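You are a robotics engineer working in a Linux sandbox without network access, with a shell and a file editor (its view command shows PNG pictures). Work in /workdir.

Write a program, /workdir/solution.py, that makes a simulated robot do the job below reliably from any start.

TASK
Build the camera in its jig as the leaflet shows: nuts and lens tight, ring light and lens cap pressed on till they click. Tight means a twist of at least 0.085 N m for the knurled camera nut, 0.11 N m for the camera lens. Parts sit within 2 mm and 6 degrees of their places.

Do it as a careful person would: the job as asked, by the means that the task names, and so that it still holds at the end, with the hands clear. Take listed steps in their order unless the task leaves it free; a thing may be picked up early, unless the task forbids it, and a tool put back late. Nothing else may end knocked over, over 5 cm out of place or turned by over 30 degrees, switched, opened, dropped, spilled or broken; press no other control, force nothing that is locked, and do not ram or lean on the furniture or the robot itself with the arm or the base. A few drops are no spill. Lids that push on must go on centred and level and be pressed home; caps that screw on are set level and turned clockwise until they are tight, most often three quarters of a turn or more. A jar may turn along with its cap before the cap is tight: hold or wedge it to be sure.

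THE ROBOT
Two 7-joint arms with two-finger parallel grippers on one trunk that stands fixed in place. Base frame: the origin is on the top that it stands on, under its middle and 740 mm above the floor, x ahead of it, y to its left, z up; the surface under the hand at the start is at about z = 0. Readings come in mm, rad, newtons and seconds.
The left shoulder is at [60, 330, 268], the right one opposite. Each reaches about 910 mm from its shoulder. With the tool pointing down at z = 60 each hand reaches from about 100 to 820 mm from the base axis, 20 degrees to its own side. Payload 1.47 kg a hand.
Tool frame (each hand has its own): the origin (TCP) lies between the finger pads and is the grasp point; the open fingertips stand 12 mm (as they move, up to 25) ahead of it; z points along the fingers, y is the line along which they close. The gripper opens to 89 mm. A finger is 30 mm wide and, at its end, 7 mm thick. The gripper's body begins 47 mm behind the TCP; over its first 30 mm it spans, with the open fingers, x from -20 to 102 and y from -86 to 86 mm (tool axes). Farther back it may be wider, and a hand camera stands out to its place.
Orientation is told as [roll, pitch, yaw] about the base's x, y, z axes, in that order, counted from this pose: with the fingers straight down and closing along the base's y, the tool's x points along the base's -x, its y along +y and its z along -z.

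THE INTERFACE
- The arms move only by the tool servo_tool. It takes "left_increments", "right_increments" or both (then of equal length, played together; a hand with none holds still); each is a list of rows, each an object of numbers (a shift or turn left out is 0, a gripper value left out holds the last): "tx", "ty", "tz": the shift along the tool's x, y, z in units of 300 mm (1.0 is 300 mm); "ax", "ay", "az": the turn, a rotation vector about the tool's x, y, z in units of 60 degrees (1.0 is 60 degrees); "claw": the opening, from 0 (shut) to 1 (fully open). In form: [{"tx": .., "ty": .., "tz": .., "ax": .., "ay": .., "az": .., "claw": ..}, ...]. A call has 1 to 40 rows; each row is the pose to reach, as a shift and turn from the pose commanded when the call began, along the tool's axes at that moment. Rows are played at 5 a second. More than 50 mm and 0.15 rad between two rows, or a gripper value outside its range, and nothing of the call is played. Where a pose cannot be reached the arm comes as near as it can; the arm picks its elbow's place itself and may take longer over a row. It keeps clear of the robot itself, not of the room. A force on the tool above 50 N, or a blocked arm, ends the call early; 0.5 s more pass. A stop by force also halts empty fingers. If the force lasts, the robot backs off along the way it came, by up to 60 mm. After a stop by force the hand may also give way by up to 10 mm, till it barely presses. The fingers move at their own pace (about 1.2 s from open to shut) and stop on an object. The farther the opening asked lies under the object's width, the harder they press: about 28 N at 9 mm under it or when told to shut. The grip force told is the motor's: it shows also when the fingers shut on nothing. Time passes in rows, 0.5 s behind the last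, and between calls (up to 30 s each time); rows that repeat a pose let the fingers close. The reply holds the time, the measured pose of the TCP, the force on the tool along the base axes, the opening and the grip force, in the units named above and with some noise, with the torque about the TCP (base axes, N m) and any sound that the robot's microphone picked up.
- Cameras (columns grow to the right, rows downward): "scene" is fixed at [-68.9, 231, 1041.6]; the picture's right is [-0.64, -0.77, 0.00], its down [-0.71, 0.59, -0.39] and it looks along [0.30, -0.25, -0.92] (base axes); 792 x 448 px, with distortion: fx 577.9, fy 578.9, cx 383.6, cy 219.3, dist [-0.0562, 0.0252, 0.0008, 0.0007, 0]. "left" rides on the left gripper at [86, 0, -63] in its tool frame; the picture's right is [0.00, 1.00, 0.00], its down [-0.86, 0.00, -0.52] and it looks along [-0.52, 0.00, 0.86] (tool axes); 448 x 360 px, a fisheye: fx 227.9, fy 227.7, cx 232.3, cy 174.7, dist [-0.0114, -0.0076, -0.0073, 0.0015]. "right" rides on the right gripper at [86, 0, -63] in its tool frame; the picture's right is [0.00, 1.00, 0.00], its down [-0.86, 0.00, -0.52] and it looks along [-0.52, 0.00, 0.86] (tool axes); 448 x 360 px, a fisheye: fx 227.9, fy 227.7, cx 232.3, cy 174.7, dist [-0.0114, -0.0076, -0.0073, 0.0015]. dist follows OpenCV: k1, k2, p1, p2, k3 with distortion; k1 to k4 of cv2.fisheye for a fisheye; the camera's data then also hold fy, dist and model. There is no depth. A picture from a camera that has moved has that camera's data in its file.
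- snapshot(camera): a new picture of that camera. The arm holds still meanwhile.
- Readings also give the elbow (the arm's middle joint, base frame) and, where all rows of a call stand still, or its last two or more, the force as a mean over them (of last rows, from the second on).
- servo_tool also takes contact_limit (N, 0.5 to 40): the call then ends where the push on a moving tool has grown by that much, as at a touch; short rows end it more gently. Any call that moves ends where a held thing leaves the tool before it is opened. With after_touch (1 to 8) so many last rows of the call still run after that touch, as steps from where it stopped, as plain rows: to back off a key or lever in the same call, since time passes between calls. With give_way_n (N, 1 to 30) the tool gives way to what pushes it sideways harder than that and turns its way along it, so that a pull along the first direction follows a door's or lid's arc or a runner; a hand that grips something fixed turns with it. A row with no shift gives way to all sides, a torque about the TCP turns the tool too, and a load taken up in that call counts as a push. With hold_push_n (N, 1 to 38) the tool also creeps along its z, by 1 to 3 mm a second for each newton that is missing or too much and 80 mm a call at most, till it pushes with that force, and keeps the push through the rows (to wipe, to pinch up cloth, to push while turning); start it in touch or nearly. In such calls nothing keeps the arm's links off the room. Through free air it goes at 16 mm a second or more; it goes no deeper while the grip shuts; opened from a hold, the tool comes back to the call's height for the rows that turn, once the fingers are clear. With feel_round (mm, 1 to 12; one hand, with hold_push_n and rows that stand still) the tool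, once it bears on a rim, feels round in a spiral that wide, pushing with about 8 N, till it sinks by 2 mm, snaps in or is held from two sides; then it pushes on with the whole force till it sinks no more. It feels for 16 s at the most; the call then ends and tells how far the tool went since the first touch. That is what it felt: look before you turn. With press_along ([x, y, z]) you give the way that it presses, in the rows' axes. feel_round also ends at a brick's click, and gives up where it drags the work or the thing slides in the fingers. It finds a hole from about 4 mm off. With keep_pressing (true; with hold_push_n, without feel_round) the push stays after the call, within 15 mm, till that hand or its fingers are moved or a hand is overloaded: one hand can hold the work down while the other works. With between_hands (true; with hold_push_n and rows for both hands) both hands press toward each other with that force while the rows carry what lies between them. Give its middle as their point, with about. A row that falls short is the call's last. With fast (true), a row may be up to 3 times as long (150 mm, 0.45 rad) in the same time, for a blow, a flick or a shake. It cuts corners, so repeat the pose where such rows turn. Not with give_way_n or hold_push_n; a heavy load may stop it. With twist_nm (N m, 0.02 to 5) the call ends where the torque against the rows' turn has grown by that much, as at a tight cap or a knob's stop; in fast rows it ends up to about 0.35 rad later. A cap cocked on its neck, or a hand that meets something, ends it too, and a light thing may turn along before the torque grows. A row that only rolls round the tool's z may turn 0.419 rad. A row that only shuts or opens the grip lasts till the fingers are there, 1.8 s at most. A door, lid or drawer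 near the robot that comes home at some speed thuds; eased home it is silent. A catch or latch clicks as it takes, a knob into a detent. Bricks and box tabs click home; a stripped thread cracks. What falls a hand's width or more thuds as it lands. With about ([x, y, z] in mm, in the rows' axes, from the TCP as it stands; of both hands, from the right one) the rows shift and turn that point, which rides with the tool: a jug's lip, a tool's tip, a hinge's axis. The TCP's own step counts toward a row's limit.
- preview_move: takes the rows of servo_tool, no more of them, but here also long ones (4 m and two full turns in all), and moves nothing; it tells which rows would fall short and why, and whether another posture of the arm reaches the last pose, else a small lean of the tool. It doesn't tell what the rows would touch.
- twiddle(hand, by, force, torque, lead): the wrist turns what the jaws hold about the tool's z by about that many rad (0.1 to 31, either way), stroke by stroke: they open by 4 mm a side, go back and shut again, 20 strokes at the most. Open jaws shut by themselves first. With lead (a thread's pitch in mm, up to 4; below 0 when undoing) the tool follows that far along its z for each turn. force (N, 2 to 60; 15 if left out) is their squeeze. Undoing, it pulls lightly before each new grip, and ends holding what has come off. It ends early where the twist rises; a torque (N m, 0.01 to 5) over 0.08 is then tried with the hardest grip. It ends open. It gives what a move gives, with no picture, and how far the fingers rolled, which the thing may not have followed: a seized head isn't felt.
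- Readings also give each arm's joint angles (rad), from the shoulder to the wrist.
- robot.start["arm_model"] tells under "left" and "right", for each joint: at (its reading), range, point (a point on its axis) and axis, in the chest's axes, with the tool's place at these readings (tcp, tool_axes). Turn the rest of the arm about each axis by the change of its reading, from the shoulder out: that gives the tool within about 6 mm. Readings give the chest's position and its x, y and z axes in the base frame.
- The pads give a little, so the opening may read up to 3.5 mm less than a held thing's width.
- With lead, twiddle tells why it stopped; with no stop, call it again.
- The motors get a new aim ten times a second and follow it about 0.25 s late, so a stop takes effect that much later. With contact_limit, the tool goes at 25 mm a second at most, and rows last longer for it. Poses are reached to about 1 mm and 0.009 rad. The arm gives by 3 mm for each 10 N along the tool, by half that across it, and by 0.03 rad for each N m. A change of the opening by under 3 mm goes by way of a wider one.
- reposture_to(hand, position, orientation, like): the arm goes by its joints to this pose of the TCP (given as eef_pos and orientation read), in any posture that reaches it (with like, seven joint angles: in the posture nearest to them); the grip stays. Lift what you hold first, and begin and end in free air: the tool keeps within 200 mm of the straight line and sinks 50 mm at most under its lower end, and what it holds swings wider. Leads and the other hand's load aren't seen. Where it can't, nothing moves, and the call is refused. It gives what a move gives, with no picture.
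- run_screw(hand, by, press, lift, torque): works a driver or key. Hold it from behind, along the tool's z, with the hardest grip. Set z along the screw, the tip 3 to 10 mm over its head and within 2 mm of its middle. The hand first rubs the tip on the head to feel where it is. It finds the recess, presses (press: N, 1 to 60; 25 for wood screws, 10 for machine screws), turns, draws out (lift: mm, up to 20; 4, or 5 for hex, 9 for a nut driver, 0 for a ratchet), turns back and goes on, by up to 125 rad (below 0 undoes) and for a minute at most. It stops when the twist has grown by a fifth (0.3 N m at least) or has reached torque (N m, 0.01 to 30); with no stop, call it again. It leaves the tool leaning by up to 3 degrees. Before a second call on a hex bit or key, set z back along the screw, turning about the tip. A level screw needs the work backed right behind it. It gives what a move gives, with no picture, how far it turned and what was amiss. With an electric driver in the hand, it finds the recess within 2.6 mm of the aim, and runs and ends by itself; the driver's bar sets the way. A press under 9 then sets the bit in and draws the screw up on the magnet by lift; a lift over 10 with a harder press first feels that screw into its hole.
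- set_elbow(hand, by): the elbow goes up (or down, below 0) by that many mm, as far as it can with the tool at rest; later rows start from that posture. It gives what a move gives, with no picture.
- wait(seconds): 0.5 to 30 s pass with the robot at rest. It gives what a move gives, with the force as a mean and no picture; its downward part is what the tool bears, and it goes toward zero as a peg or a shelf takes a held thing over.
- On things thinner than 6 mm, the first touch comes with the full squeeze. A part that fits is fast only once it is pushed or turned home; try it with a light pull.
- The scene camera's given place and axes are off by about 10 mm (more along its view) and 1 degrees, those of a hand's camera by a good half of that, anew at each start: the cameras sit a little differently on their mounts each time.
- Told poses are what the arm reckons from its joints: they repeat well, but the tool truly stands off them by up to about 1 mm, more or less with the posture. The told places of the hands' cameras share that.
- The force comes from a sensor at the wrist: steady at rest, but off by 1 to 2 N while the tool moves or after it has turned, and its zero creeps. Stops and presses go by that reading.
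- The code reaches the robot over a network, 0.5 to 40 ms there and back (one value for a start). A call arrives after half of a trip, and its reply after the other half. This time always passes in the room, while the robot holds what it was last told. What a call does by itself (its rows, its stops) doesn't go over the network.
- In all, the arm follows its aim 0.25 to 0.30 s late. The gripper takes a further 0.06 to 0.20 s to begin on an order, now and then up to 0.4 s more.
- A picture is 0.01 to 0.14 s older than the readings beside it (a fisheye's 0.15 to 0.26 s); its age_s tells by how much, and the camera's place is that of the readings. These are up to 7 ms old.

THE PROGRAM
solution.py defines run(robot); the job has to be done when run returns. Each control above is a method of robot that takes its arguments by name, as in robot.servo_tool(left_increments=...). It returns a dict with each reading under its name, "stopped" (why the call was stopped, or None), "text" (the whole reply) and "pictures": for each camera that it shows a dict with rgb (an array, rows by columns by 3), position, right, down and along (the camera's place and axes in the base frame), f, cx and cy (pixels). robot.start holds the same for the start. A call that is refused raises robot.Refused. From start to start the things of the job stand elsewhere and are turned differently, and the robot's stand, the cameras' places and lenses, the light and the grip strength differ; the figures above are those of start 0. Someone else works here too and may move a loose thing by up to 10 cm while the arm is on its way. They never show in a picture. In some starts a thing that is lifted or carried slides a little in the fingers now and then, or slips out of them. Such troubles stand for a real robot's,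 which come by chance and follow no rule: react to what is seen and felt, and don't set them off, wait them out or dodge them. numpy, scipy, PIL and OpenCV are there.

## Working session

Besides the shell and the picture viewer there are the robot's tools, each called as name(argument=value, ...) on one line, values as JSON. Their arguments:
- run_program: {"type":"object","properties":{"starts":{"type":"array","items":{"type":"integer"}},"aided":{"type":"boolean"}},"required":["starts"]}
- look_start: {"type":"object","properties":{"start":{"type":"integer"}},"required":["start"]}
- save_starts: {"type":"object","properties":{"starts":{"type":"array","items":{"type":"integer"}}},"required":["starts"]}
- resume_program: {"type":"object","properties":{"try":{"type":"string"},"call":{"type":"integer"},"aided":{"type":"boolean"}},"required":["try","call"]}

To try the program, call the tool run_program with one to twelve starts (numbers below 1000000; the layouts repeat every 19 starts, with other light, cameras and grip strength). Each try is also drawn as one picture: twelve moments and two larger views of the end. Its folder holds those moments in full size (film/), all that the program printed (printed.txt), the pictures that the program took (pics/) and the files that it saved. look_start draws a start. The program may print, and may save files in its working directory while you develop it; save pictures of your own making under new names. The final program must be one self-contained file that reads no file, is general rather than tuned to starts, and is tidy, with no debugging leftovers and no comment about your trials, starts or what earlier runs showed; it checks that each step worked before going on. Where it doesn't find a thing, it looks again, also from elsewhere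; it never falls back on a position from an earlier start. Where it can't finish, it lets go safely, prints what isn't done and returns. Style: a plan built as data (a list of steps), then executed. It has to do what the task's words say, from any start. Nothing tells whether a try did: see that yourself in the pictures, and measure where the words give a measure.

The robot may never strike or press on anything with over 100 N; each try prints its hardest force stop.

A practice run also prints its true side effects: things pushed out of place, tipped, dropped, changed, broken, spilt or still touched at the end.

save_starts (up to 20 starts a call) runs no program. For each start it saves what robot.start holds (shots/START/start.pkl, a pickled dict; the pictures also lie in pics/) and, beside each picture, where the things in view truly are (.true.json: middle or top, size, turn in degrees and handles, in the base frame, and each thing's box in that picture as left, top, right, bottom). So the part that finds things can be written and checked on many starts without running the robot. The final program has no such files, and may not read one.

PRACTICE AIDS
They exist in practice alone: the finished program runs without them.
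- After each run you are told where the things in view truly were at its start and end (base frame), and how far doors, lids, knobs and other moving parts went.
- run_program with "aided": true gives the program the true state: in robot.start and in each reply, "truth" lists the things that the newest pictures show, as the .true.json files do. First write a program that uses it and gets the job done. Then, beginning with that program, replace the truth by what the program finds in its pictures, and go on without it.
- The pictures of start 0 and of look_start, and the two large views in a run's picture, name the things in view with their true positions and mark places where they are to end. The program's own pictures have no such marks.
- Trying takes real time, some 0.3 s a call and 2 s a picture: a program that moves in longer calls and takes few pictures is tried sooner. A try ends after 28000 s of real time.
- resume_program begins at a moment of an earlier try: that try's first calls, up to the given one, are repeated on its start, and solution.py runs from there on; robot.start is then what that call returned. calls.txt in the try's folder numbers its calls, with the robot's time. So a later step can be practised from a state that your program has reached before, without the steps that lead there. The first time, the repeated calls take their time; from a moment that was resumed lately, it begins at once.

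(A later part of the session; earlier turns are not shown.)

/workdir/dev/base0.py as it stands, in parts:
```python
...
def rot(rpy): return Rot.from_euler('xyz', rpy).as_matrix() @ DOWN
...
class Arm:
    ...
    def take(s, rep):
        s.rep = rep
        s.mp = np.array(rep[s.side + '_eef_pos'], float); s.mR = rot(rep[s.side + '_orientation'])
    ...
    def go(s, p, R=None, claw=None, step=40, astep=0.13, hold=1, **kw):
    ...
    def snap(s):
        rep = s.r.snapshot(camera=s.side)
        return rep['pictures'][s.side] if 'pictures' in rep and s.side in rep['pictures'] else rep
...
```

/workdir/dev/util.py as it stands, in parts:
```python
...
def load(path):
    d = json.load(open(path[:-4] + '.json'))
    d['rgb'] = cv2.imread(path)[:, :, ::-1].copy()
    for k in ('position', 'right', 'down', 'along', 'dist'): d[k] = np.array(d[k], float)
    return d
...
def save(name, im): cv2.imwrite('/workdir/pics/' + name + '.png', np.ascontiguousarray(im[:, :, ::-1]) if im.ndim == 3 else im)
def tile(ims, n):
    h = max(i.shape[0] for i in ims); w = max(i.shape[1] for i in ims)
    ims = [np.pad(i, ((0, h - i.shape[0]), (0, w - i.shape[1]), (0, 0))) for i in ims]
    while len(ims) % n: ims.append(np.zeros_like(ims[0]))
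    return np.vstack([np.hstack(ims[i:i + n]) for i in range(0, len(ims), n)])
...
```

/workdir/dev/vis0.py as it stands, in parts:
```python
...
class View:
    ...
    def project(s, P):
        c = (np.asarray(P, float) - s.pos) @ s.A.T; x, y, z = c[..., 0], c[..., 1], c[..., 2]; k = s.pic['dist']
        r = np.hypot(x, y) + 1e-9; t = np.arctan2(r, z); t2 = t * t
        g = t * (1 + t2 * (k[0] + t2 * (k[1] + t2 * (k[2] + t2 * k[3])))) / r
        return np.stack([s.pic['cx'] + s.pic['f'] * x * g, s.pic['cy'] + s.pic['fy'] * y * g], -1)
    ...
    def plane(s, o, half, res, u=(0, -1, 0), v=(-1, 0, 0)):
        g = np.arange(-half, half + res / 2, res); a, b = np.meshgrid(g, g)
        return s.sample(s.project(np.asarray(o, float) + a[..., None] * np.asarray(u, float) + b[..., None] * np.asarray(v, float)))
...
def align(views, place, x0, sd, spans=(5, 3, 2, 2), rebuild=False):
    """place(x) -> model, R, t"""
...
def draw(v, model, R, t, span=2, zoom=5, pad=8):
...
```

View /workdir/pics/a.png

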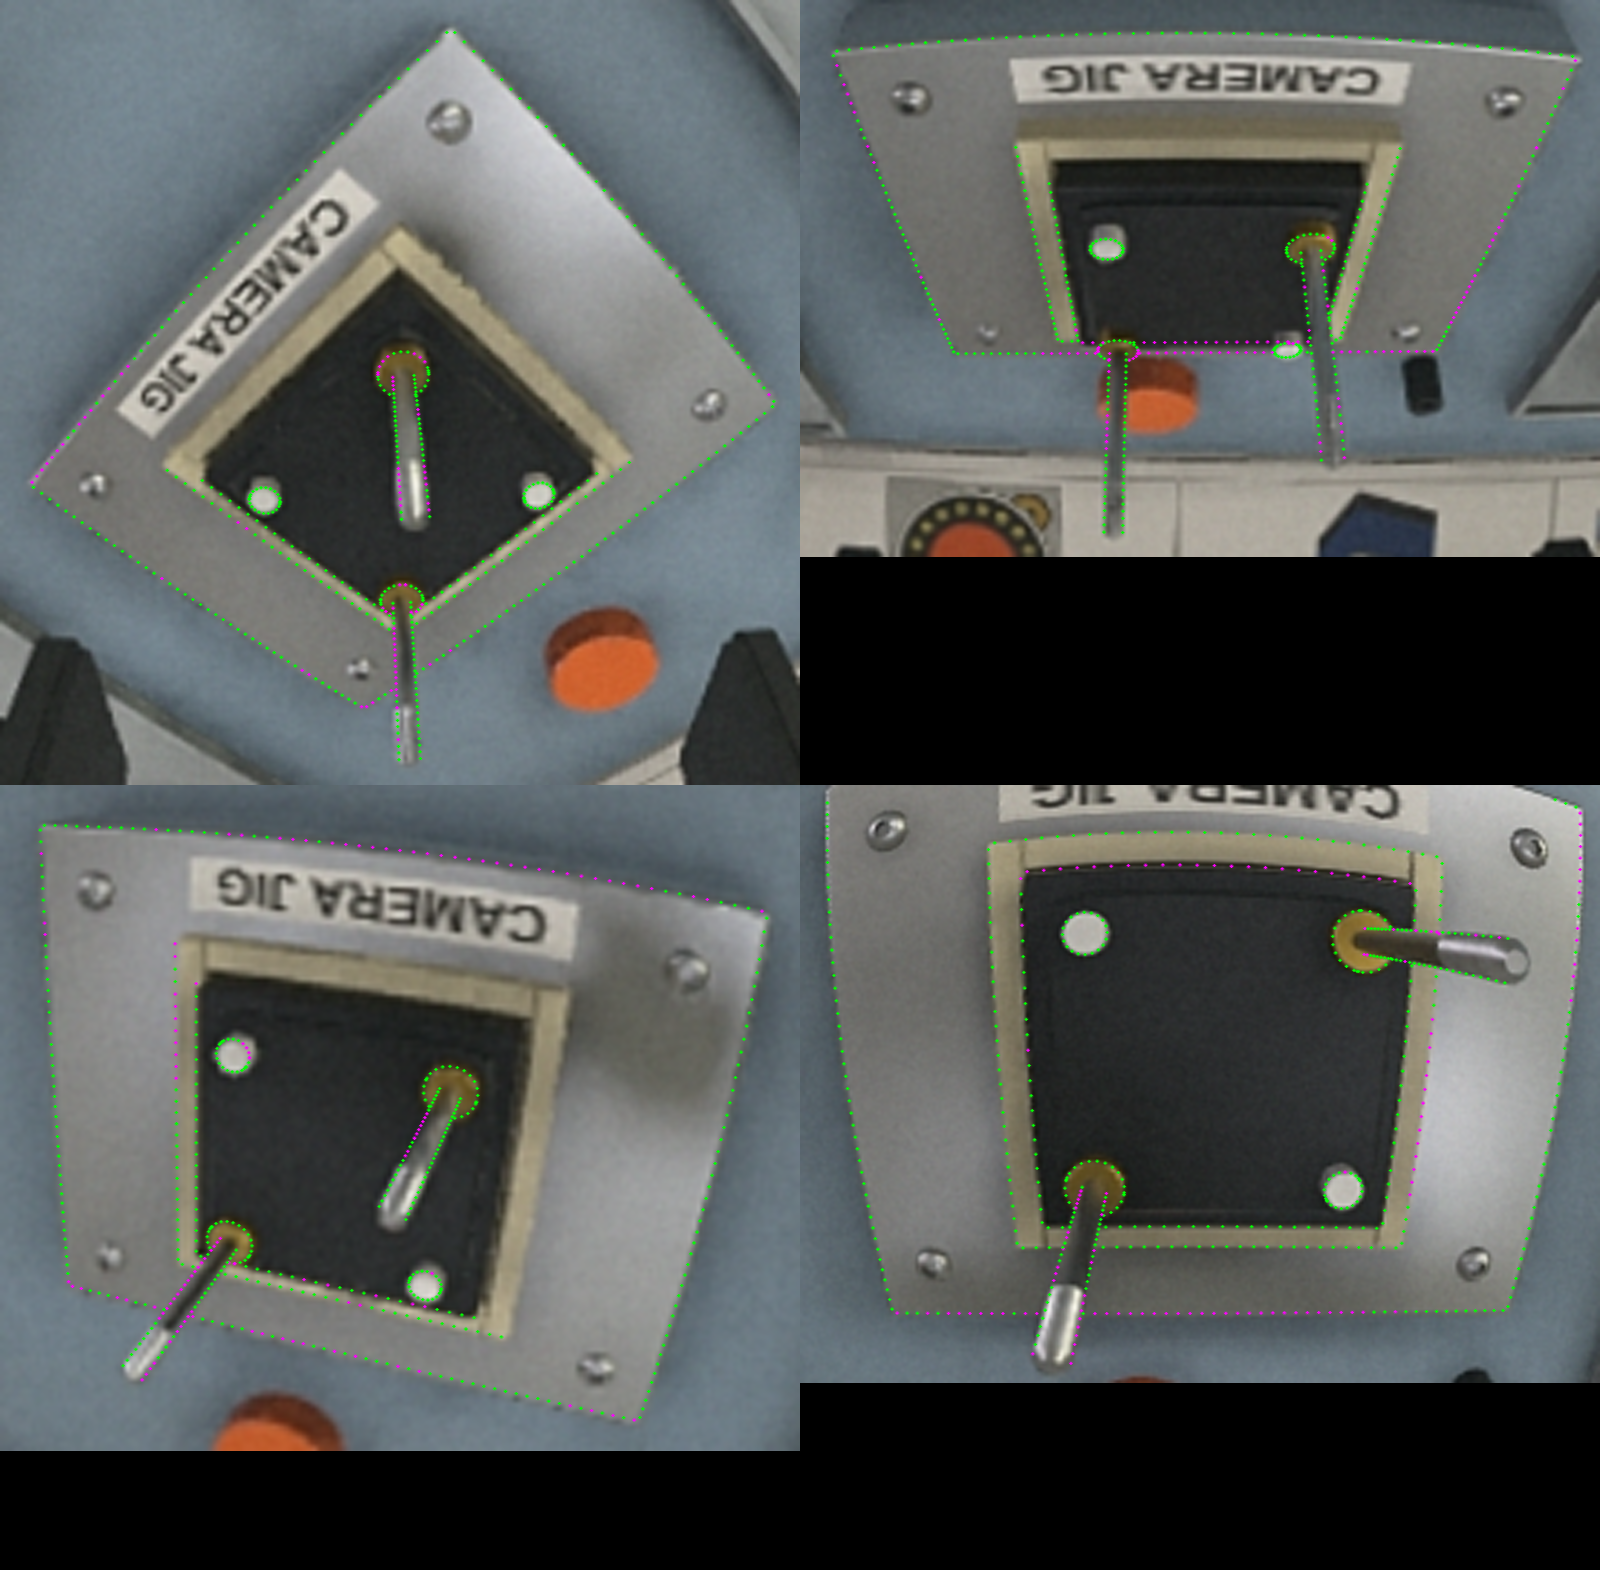

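```bash
cd /workdir
cat dev/base0.py > solution.py; cat >> solution.py <<'EOF'
def run(robot):
    L = Arm(robot, 'left'); Rr = Arm(robot, 'right')
    T = {}
    for t in robot.start['truth']: T.setdefault(t['name'], []).append(t)
    log = []
    def shot(A, name, p, R):
        rep = A.go(p, R, hold=3); pic = A.snap(); pic['name'] = name; pic['side'] = A.side; pic['tool'] = (A.mp.copy(), A.mR.copy()); log.append(pic)
    def part(A, name, i=0, yaws=(0, -1.5)):
        t = T[name][i]; c = np.array(t['centre']); top = t['foot_top_z'][1]
        for yaw in yaws:
            Z = Rot.from_euler('z', yaw).as_matrix()
            A.go([c[0], c[1], 130], rot([0, 0, yaw]))
            z = max(top + 18, 45)
            if name in ('infrared filter', 'knurled camera nut', 'board spacer', 'lens cap') and yaw == 0: z = 100 if name != 'lens cap' else 45
            shot(A, name, np.array([c[0], c[1], z]) + Z @ [55, 0, 0], rot([0, 0, yaw]))
            shot(A, name, np.array([c[0], c[1], max(top + 16, 35)]), rot([0, 0, yaw]))
        shot(A, name, np.array([c[0], c[1], max(top + 10, 55)]) + Z @ [10, 0, 0], rot([0, -0.45, yaw]))
        A.go([c[0], c[1], 130], rot([0, 0, yaw]))
    Rr.go([330, -400, 300])
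    for n in ['power board', 'sensor board']: part(L, n, yaws=(0, 1.5))
    part(L, 'board spacer', 0, yaws=(3.1, 1.5))
    part(L, 'camera lens', 0, yaws=(3.1, 1.5))
    L.go([330, 100, 300]); L.go([330, 500, 300], rot([0, 0, 0]))
    for n in ['front plate', 'lens cap', 'infrared filter', 'knurled camera nut', 'ring light']: part(Rr, n, yaws=(-3.1, -1.5) if n in ('infrared filter', 'knurled camera nut', 'ring light') else (0, -1.5))
    part(Rr, 'camera shell', yaws=(-3.1, -1.5))
    pickle.dump(log, open('log.pkl', 'wb'))
EOF
```

```text
(no output)
```

run_program(starts=[0], aided=true)

```text
start 0: the program ran to its end; ended at 168 s after 133 calls; force stops 0; side effects: none; picture: runs/006_start0/film.png
truly, at the start (base frame, mm): power board middle [417.0, 329.0, 21.0], turned -90.0 degrees; board spacer middle [263.0, 153.0, 8.0], turned -112.0 degrees; board spacer middle [443.0, 153.0, 8.0], turned 68.0 degrees; sensor board middle [417.0, 241.0, 18.0], turned -90.0 degrees; camera shell middle [200.0, 292.0, 17.0], turned 155.0 degrees; front plate middle [509.0, -200.0, 11.0], turned -110.0 degrees; infrared filter middle [251.0, 8.0, 6.0], turned -23.0 degrees; knurled camera nut middle [235.0, 52.0, 8.0], turned -19.0 degrees; knurled camera nut middle [148.0, 53.0, 8.0], turned -35.0 degrees; camera lens middle [124.0, -180.0, 25.0], turned -4.0 degrees; ring light middle [203.0, -65.0, 6.0], turned 6.0 degrees; lens cap middle [453.0, 65.0, 6.0], turned -8.0 degrees; camera board tray middle [355.0, 285.0, 8.0], turned -90.0 degrees; camera optics tray middle [365.0, -136.0, 8.0], turned -92.0 degrees; camera back middle [355.0, 80.0, 47.0], turned -90.0 degrees; camera jig middle [355.0, 80.0, 11.0], turned -90.0 degrees
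truly, at the end (base frame, mm): power board middle [417.0, 329.0, 21.0], turned -90.0 degrees; board spacer middle [263.0, 153.0, 8.0], turned -112.0 degrees; board spacer middle [443.0, 153.0, 8.0], turned 68.0 degrees; sensor board middle [417.0, 241.0, 18.0], turned -90.0 degrees; camera shell middle [200.0, 292.0, 17.0], turned 155.0 degrees; front plate middle [509.0, -200.0, 11.0], turned -110.0 degrees; infrared filter middle [251.0, 8.0, 6.0], turned -23.0 degrees; knurled camera nut middle [235.0, 52.0, 8.0], turned -19.0 degrees; knurled camera nut middle [148.0, 53.0, 8.0], turned -35.0 degrees; camera lens middle [124.0, -180.0, 25.0], turned -4.0 degrees; ring light middle [203.0, -65.0, 6.0], turned 6.0 degrees; lens cap middle [453.0, 65.0, 6.0], turned -8.0 degrees; camera board tray middle [355.0, 285.0, 8.0], turned -90.0 degrees; white plug middle [315.0, 519.0, 7.0], turned -180.0 degrees; red plug middle [350.0, 519.0, 7.0], turned 180.0 degrees; green plug middle [200.0, 519.0, 7.0], turned 180.0 degrees
SHORT left [ 124. -180.  130.] [ 124.2 -180.2  127. ] left hand out of reach, approached as far as the arm can: row 13 (row 13: the arm would meet the other arm; short by 3.0 mm and 0.07 rad) | left joints allow a turn about the tool's z of: [0.0, -3.665]
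SHORT left [ 124.70737202 -170.02505013   60.        ] [ 124.2 -172.4   66.4] left hand out of reach, approached as far as the arm can: row 1 (row 1: the arm would meet the robot's body; short by 3.0 mm and 0.105 rad) | left joints allow a turn about the tool's z of: [0.0, -3.316]
SHORT left [330. 500. 300.] [331.  504.6 245.1] left joints allow a turn about the tool's z of: [0.698, -6.283]
SHORT right [145.04756673 289.71306357  52.        ] [177.4 291.3  98.3] right hand out of reach, approached as far as the arm can: row 2 (row 2: the arm would meet the other arm; short by 25.0 mm and 0.0 rad) | right joints allow a turn about the tool's z of: [1.047, -0.349]
SHORT right [200. 292. 130.] [201.1 291.4  91. ] right hand out of reach, approached as far as the arm can: row 7 (row 7: the arm would meet the robot's body; short by 3.0 mm and 0.052 rad) | right joints allow a turn about the tool's z of: [2.269, 0.0]
SHORT right [203.89054609 237.13777574  52.        ] [200.8 291.5  90.7] right hand out of reach, approached as far as the arm can: row 1 (row 1: the arm would meet the robot's body; short by 10.0 mm and 0.105 rad) | right joints allow a turn about the tool's z of: [2.269, 0.0]
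SHORT right [200. 292.  50.] [200.8 291.5  90.7] right hand out of reach, approached as far as the arm can: row 1 (row 1: the arm would meet the robot's body; short by 6.0 mm and 0.105 rad) | right joints allow a turn about the tool's z of: [2.269, 0.0]
SHORT right [200.70737202 282.02505013  55.        ] [200.8 291.5  90.7] right hand out of reach, approached as far as the arm can: row 1 (row 1: the arm would meet the robot's body; short by 5.0 mm and 0.122 rad) | right joints allow a turn about the tool's z of: [2.269, 0.0]
SHORT right [200. 292. 130.] [200.8 291.5  90.7] right hand out of reach, approached as far as the arm can: row 1 (row 1: the arm would meet the robot's body; short by 6.0 mm and 0.105 rad) | right joints allow a turn about the tool's z of: [2.269, 0.0]
```

```bash
cd /workdir; cat > dev/crops.py <<'EOF'
import sys,pickle; sys.path.insert(0,'dev')
from util import *
from vis0 import *
log=pickle.load(open('runs/006_start0/log.pkl','rb'))
T={}
for t in json.load(open('shots/0/pics/000_scene.true.json'))['things']: T.setdefault(t['name'],t)
cal={s:pickle.load(open(f'dev/cal0_{s}.pkl','rb')) for s in ('left','right')}
def views(name): return [View(p,cal[p['side']][:6]) for p in log if p['name']==name]
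if __name__=='__main__':
  ims=[]
  for n in ['board spacer','camera lens','front plate','lens cap','infrared filter','knurled camera nut','ring light']:
    for v in [views(n)[i] for i in (0,2,3,4)]:
        c=np.array(T[n]['centre']); uv=v.project(c); h=int(228*max(T[n]['size'])*0.8/np.linalg.norm(v.pos-c))+3
        im=cv2.getRectSubPix(v.pic['rgb'],(2*h,2*h),tuple(float(k) for k in uv)); ims.append(cv2.resize(im,(240,240),interpolation=cv2.INTER_CUBIC))
  save('a',tile(ims,8))
EOF
python3 dev/crops.py
```

```text
(no output)
```

View /workdir/pics/a.png

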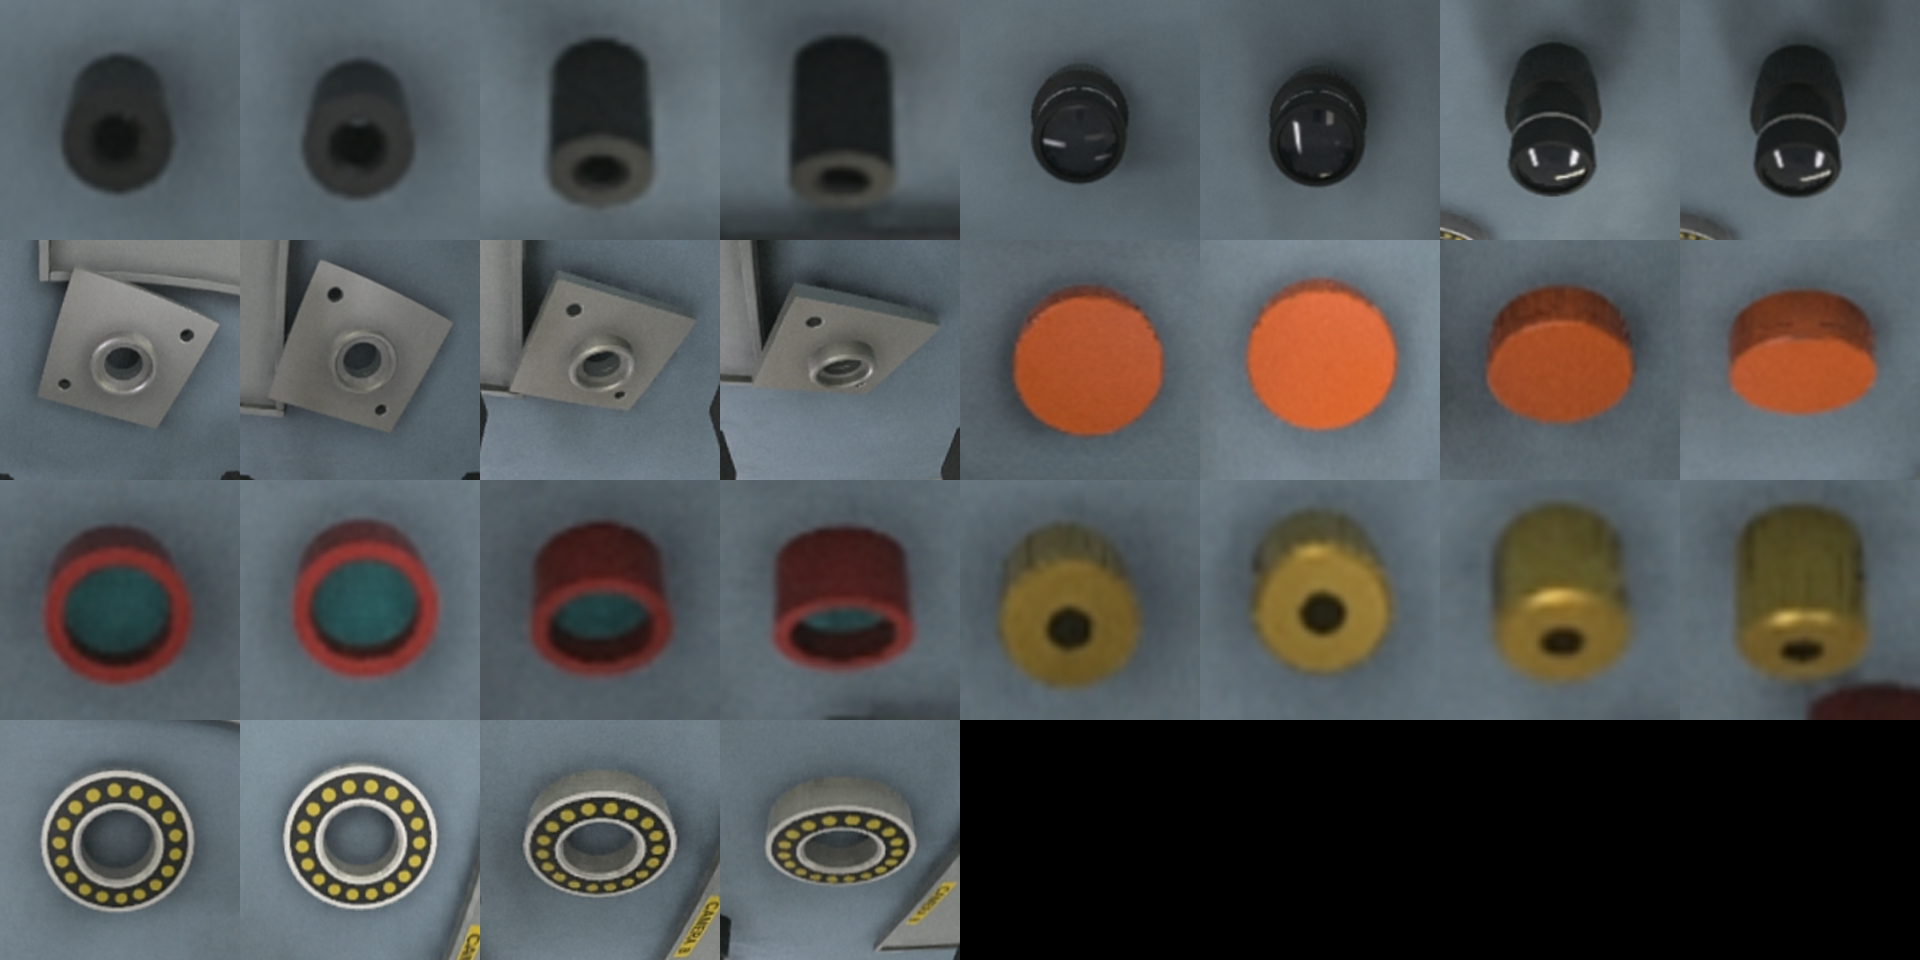

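```bash
cd /workdir; cat > dev/mparts.py <<'EOF'
from crops import *
np.set_printoptions(precision=2,suppress=True,linewidth=200)
S=Solid; RED=(1,-.5,-.5); BLUE=(-1,-.6,.4); GREEN=(-1,-.2,-1)
D={
'board spacer':([5.5,2.6,16],lambda r,h,z:[S('cyl',0,0,r,0,z,DARK),S('hole',0,0,h,0,z,DARK)],0,0),
'lens cap':([16,12],lambda r,z:[S('cyl',0,0,r,0,z,RED,'outline crease')],0,0),
'infrared filter':([10,7.5,12],lambda r,h,z:[S('cyl',0,0,r,0,z,(.5,-1,-1),'outline crease'),S('hole',0,0,h,0,z,(-1,0,0))],0,0),
'knurled camera nut':([7,2.3,15],lambda r,h,z:[S('cyl',0,0,r,0,z,(.5,0,-1)),S('hole',0,0,h,0,z,DARK)],0,0),
'ring light':([26.7,24.5,16,13.5,12],lambda r,a,b,h,z:[S('cyl',0,0,r,0,z,BRIGHT,'far crease'),S('hole',0,0,a,0,z,DARK),S('hole',0,0,b,0,z,BRIGHT),S('hole',0,0,h,0,z,DARK)],0,0),
'power board':([24,19,2.7,1.6],lambda r,a,h,z:[S('box',0,0,r,0,z,BLUE),S('hole',a,-a,h,0,z,None),S('hole',-a,a,h,0,z,None)],15,0),
'sensor board':([24,19,2.7,1.6],lambda r,a,h,z:[S('box',0,0,r,0,z,GREEN),S('hole',a,-a,h,0,z,None),S('hole',-a,a,h,0,z,None)],15,0),
'camera lens':([16.5,26,13.5,40,50],lambda r,z1,r2,z2,z3:[S('cyl',0,0,r,0,z1,DARK),S('cyl',0,0,r2,z2,z3,DARK)],0,0),
}
ims=[]
for n,(d0,mk,z,yaw) in D.items():
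    V=views(n); c=T[n]['centre']
    if 'board' in n and n!='board spacer':
        ims.append(u8(V[0].plane([c[0],c[1],16.6],30,0.1)))
    place=lambda x:(mk(*x[4:]),RZ(x[3]),x[:3])
    x,info=align(V,place,np.r_[c[0],c[1],z,yaw,d0],[2,2,.5,.02]+[1]*len(d0),spans=(4,3,3,2,2,2),rebuild=True)
    print(n,c,x[:4],x[4:],round(info['score'],2))
    if n=='camera lens':
        v=V[4]; d=v.pos-x[:3]; d[2]=0; d/=np.linalg.norm(d)
        im=u8(255*(v.plane([x[0],x[1],28],30,0.1,u=np.cross(UP,d),v=(0,0,-1))/255)**.5)
        for zz in range(0,56,10): cv2.line(im,(0,300-(zz-28)*10),(30,300-(zz-28)*10),(255,0,0))
        ims.append(im)
c=T['camera shell']['centre']; ims.append(u8(views('camera shell')[1].plane([c[0],c[1],34],45,0.15)))
# plate
V=views('front plate'); c=T['front plate']['centre']
mk=lambda r,t,a,h,rb,rh,zb:[S('box',0,0,r,0,t,None,'far crease'),S('hole',a,-a,h,0,t,DARK),S('hole',-a,a,h,0,t,DARK),S('cyl',0,0,rb,t,zb,None,'far crease'),S('hole',0,0,rh,0,zb,None)]
best=None
for rx in (-.1,0,.1):
  for ry in (-.1,0,.1):
    place=lambda x:(mk(*x[6:]),Rot.from_rotvec([x[4],x[5],0]).as_matrix()@RZ(x[3]),x[:3])
    x,info=align(V,place,np.r_[c[0],c[1],5,np.radians(-20),rx,ry,29,5,19,2.7,12.5,10.5,13],[2,2,2,.05,.1,.1]+[1]*7,spans=(6,4,3,3,2,2,2),rebuild=True)
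    if best is None or info['score']>best[0]: best=(info['score'],x)
x=best[1]; print('plate',best); ims+=[draw(V[i],*place(x),zoom=600) for i in (0,4)]
save('a',tile(ims,3))
EOF
cd dev; sed -i "s#'runs/#'/workdir/runs/#; s#'shots/#'/workdir/shots/#; s#f'dev/#f'/workdir/dev/#" crops.py; python3 mparts.py
```

```text
board spacer [263.0, 153.0, 8.0] [262.99 153.35   0.01  -0.  ] [ 5.88  3.05 15.96] 0.84
lens cap [453.0, 65.0, 6.0] [452.93  66.58   0.74   0.  ] [15.74 11.52] 0.84
infrared filter [251.0, 8.0, 6.0] [250.99   8.79   0.94   0.  ] [ 9.83  7.4  11.87] 0.9
knurled camera nut [235.0, 52.0, 8.0] [234.83  53.41   1.    -0.  ] [ 7.01  2.21 14.51] 0.82
ring light [203.0, -65.0, 6.0] [202.91 -63.92   0.22   0.  ] [26.97 24.82 16.02 13.07 12.89] 0.77
power board [417.0, 329.0, 21.0] [417.37 329.36  15.07  -0.  ] [23.97 18.86  2.5   1.21] 0.69
sensor board [417.0, 241.0, 18.0] [417.41 241.1   15.14  -0.  ] [23.88 18.7   2.5   1.44] 0.68
camera lens [124.0, -180.0, 25.0] [ 124.69 -179.92   -0.01    0.  ] [16.58 25.07 12.65 39.55 48.5 ] 0.73
plate (0.7385611902441079, array([ 508.48, -198.79,    5.89,   -0.34,   -0.  ,    0.13,   28.99,    5.48,   18.96,    2.54,   10.97,   10.96,   12.73]))
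```

View /workdir/pics/a.png

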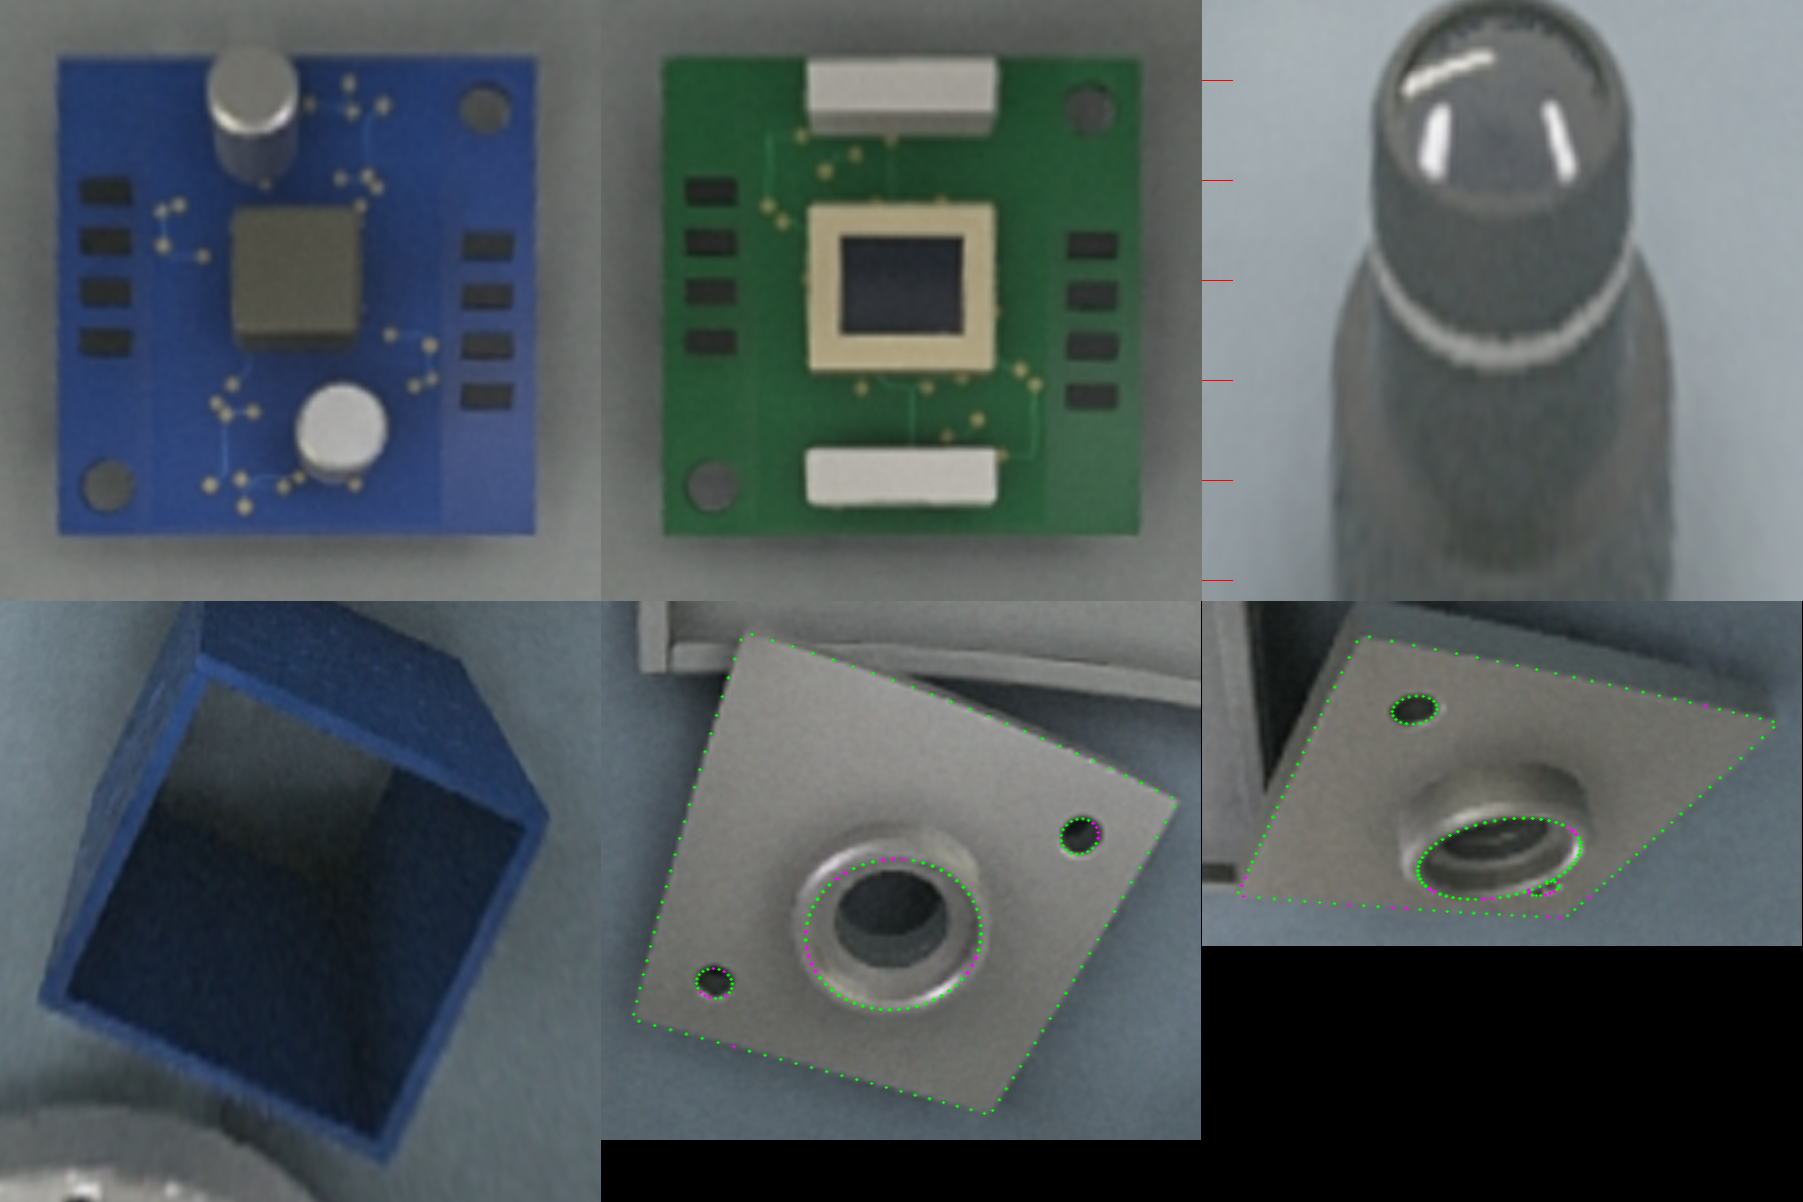

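```bash
cd /workdir
cat dev/base0.py > solution.py; cat >> solution.py <<'EOF'
def run(robot):
    L = Arm(robot, 'left'); Rr = Arm(robot, 'right')
    log = []
    def shot(A, name, p, R, O=None):
        rep = A.go(p, R, hold=3); pic = A.snap(); pic['name'] = name; pic['side'] = A.side; pic['tool'] = (A.mp.copy(), A.mR.copy()); log.append(pic)
        if O: O.take(rep); pic['other'] = (O.mp.copy(), O.mR.copy(), rep[O.side + '_finger_gap'])
    L.go([380, 150, 230], rot([0, 0, 0]))
    Rv = Rot.from_euler('x', 1.0).as_matrix() @ rot([0, 0, 1.57 - 3.14 - 3.14])
    Rr.go([380, -100, 300], rot([0, 0, -2.3])); Rr.go([380, -100, 300], rot([0, 0, -4.71]))
    for yaw, claw in [(1.57, 1), (1.57, 0.45), (1.57, 0.16), (3.14, 0.16)]:
        L.go([380, 150, 230], rot([0, 0, yaw]), claw=claw, hold=8)
        shot(Rr, 'finger', [380, 90, 235], Rv, L)
        Rr.go([380, 20, 235], Rv)
    shot(Rr, 'hand', [380, -50, 330], Rv, L)
    Rr.go([380, -150, 300], rot([0, 0, -4.71])); Rr.go([380, -150, 300], rot([0, 0, -3.14]))
    L.go([406, 530, 300], rot([0, 0, 3.14]), claw=1)
    shot(Rr, 'pole', [200, -50, 150], rot([0, 0.5, -3.14]) if 0 else Rot.from_euler('y', 0.6).as_matrix() @ rot([0, 0, -3.14]))
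    shot(Rr, 'pole', [170, -90, 60], rot([0, 0, -3.9]))
    shot(Rr, 'pole', [170, 110, 60], rot([0, 0, -2.5]))
    Rr.go([250, 0, 200], rot([0, 0, -3.14]))
    shot(Rr, 'tray', [380, -136, 70], rot([0, 0, -3.14]))
    shot(Rr, 'tray', [330, -136, 70], rot([0, 0, -1.57]))
    shot(Rr, 'tray', [410, -100, 50], rot([0, 0, -1.57]))
    Rr.go([406, -300, 300]); Rr.go([406, -530, 300], rot([0, 0, -3.14]))
    robot.snapshot(camera='scene')
    shot(L, 'tray', [390, 285, 60], rot([0, 0, 3.14]))
    shot(L, 'tray', [380, 285, 50], Rot.from_euler('y', -0.7).as_matrix() @ rot([0, 0, 0.0]) if 0 else rot([0, 0, 1.57]))
    L.go([380, 285, 100], rot([0, 0, 0.1]))
    shot(L, 'tray', [400, 285, 60], rot([0, -0.7, 0.1]))
    pickle.dump(log, open('log.pkl', 'wb'))
EOF
```

```text
(no output)
```

run_program(starts=[0])

```text
start 0: the program ran to its end; ended at 85 s after 47 calls; force stops 0; side effects: none; picture: runs/007_start0/film.png
truly, at the start (base frame, mm): power board middle [417.0, 329.0, 21.0], turned -90.0 degrees; board spacer middle [263.0, 153.0, 8.0], turned -112.0 degrees; board spacer middle [443.0, 153.0, 8.0], turned 68.0 degrees; sensor board middle [417.0, 241.0, 18.0], turned -90.0 degrees; camera shell middle [200.0, 292.0, 17.0], turned 155.0 degrees; front plate middle [509.0, -200.0, 11.0], turned -110.0 degrees; infrared filter middle [251.0, 8.0, 6.0], turned -23.0 degrees; knurled camera nut middle [235.0, 52.0, 8.0], turned -19.0 degrees; knurled camera nut middle [148.0, 53.0, 8.0], turned -35.0 degrees; camera lens middle [124.0, -180.0, 25.0], turned -4.0 degrees; ring light middle [203.0, -65.0, 6.0], turned 6.0 degrees; lens cap middle [453.0, 65.0, 6.0], turned -8.0 degrees; camera board tray middle [355.0, 285.0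, 8.0], turned -90.0 degrees; camera optics tray middle [365.0, -136.0, 8.0], turned -92.0 degrees; camera back middle [355.0, 80.0, 47.0], turned -90.0 degrees; camera jig middle [355.0, 80.0, 11.0], turned -90.0 degrees
truly, at the end (base frame, mm): power board middle [417.0, 329.0, 21.0], turned -90.0 degrees; board spacer middle [263.0, 153.0, 8.0], turned -112.0 degrees; board spacer middle [443.0, 153.0, 8.0], turned 68.0 degrees; sensor board middle [417.0, 241.0, 18.0], turned -90.0 degrees; camera shell middle [200.0, 292.0, 17.0], turned 155.0 degrees; front plate middle [509.0, -200.0, 11.0], turned -110.0 degrees; infrared filter middle [251.0, 8.0, 6.0], turned -23.0 degrees; knurled camera nut middle [235.0, 52.0, 8.0], turned -19.0 degrees; knurled camera nut middle [148.0, 53.0, 8.0], turned -35.0 degrees; camera lens middle [124.0, -180.0, 25.0], turned -4.0 degrees; ring light middle [203.0, -65.0, 6.0], turned 6.0 degrees; lens cap middle [453.0, 65.0, 6.0], turned -8.0 degrees; camera board tray middle [355.0, 285.0, 8.0], turned -90.0 degrees; camera back middle [355.0, 80.0, 47.0], turned -90.0 degrees; camera jig middle [355.0, 80.0, 11.0], turned -90.0 degrees; red plug middle [390.0, 519.0, 7.0], turned -180.0 degrees
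```

```bash
cd /workdir/dev; cat > t1.py <<'EOF'
from crops import *
lg=pickle.load(open('/workdir/runs/007_start0/log.pkl','rb'))
ims=[]
for i,p in enumerate(lg[:4]):
    v=View(p,cal['right'][:6]); tp,R,gap=p['other']; print(tp,gap,v.pos)
    tp=tp+[-1,1.2,.5]
    s=np.sign((v.pos-tp)@R[:,0]) if i<3 else np.sign((v.pos-tp)@R[:,1])
    o=tp+R[:,0]*15*s if i<3 else tp+R[:,1]*s*(gap/2+7)
    im=u8(255*(np.maximum(v.plane(o+[0,0,20],60,0.15,u=(1,0,0),v=(0,0,-1)),0)/255)**.6)
    for k in range(-60,61,10):
        q=int(400+k/.15); cv2.line(im,(q,0),(q,800),(255,0,0) if k==0 else (255,255,0),1); cv2.line(im,(0,q),(800,q),(255,0,0) if k==20 else (255,255,0),1)
    ims.append(im)
save('a',tile(ims,2))
save('b',tile([p['rgb'] for p in lg[4:]],4))
EOF
python3 t1.py
```

```text
[380.1 150.4 229.1] 88.9 [386.80931635 -16.95053361 192.63947293]
[380.  150.5 229.3] 40.3 [386.30650425 -17.14470854 191.42711592]
[380.2 150.4 229.3] 14.3 [386.31006154 -17.04442986 191.93119532]
[380.1 150.3 229.9] 14.3 [385.91854695 -16.36653501 191.37556042]
```

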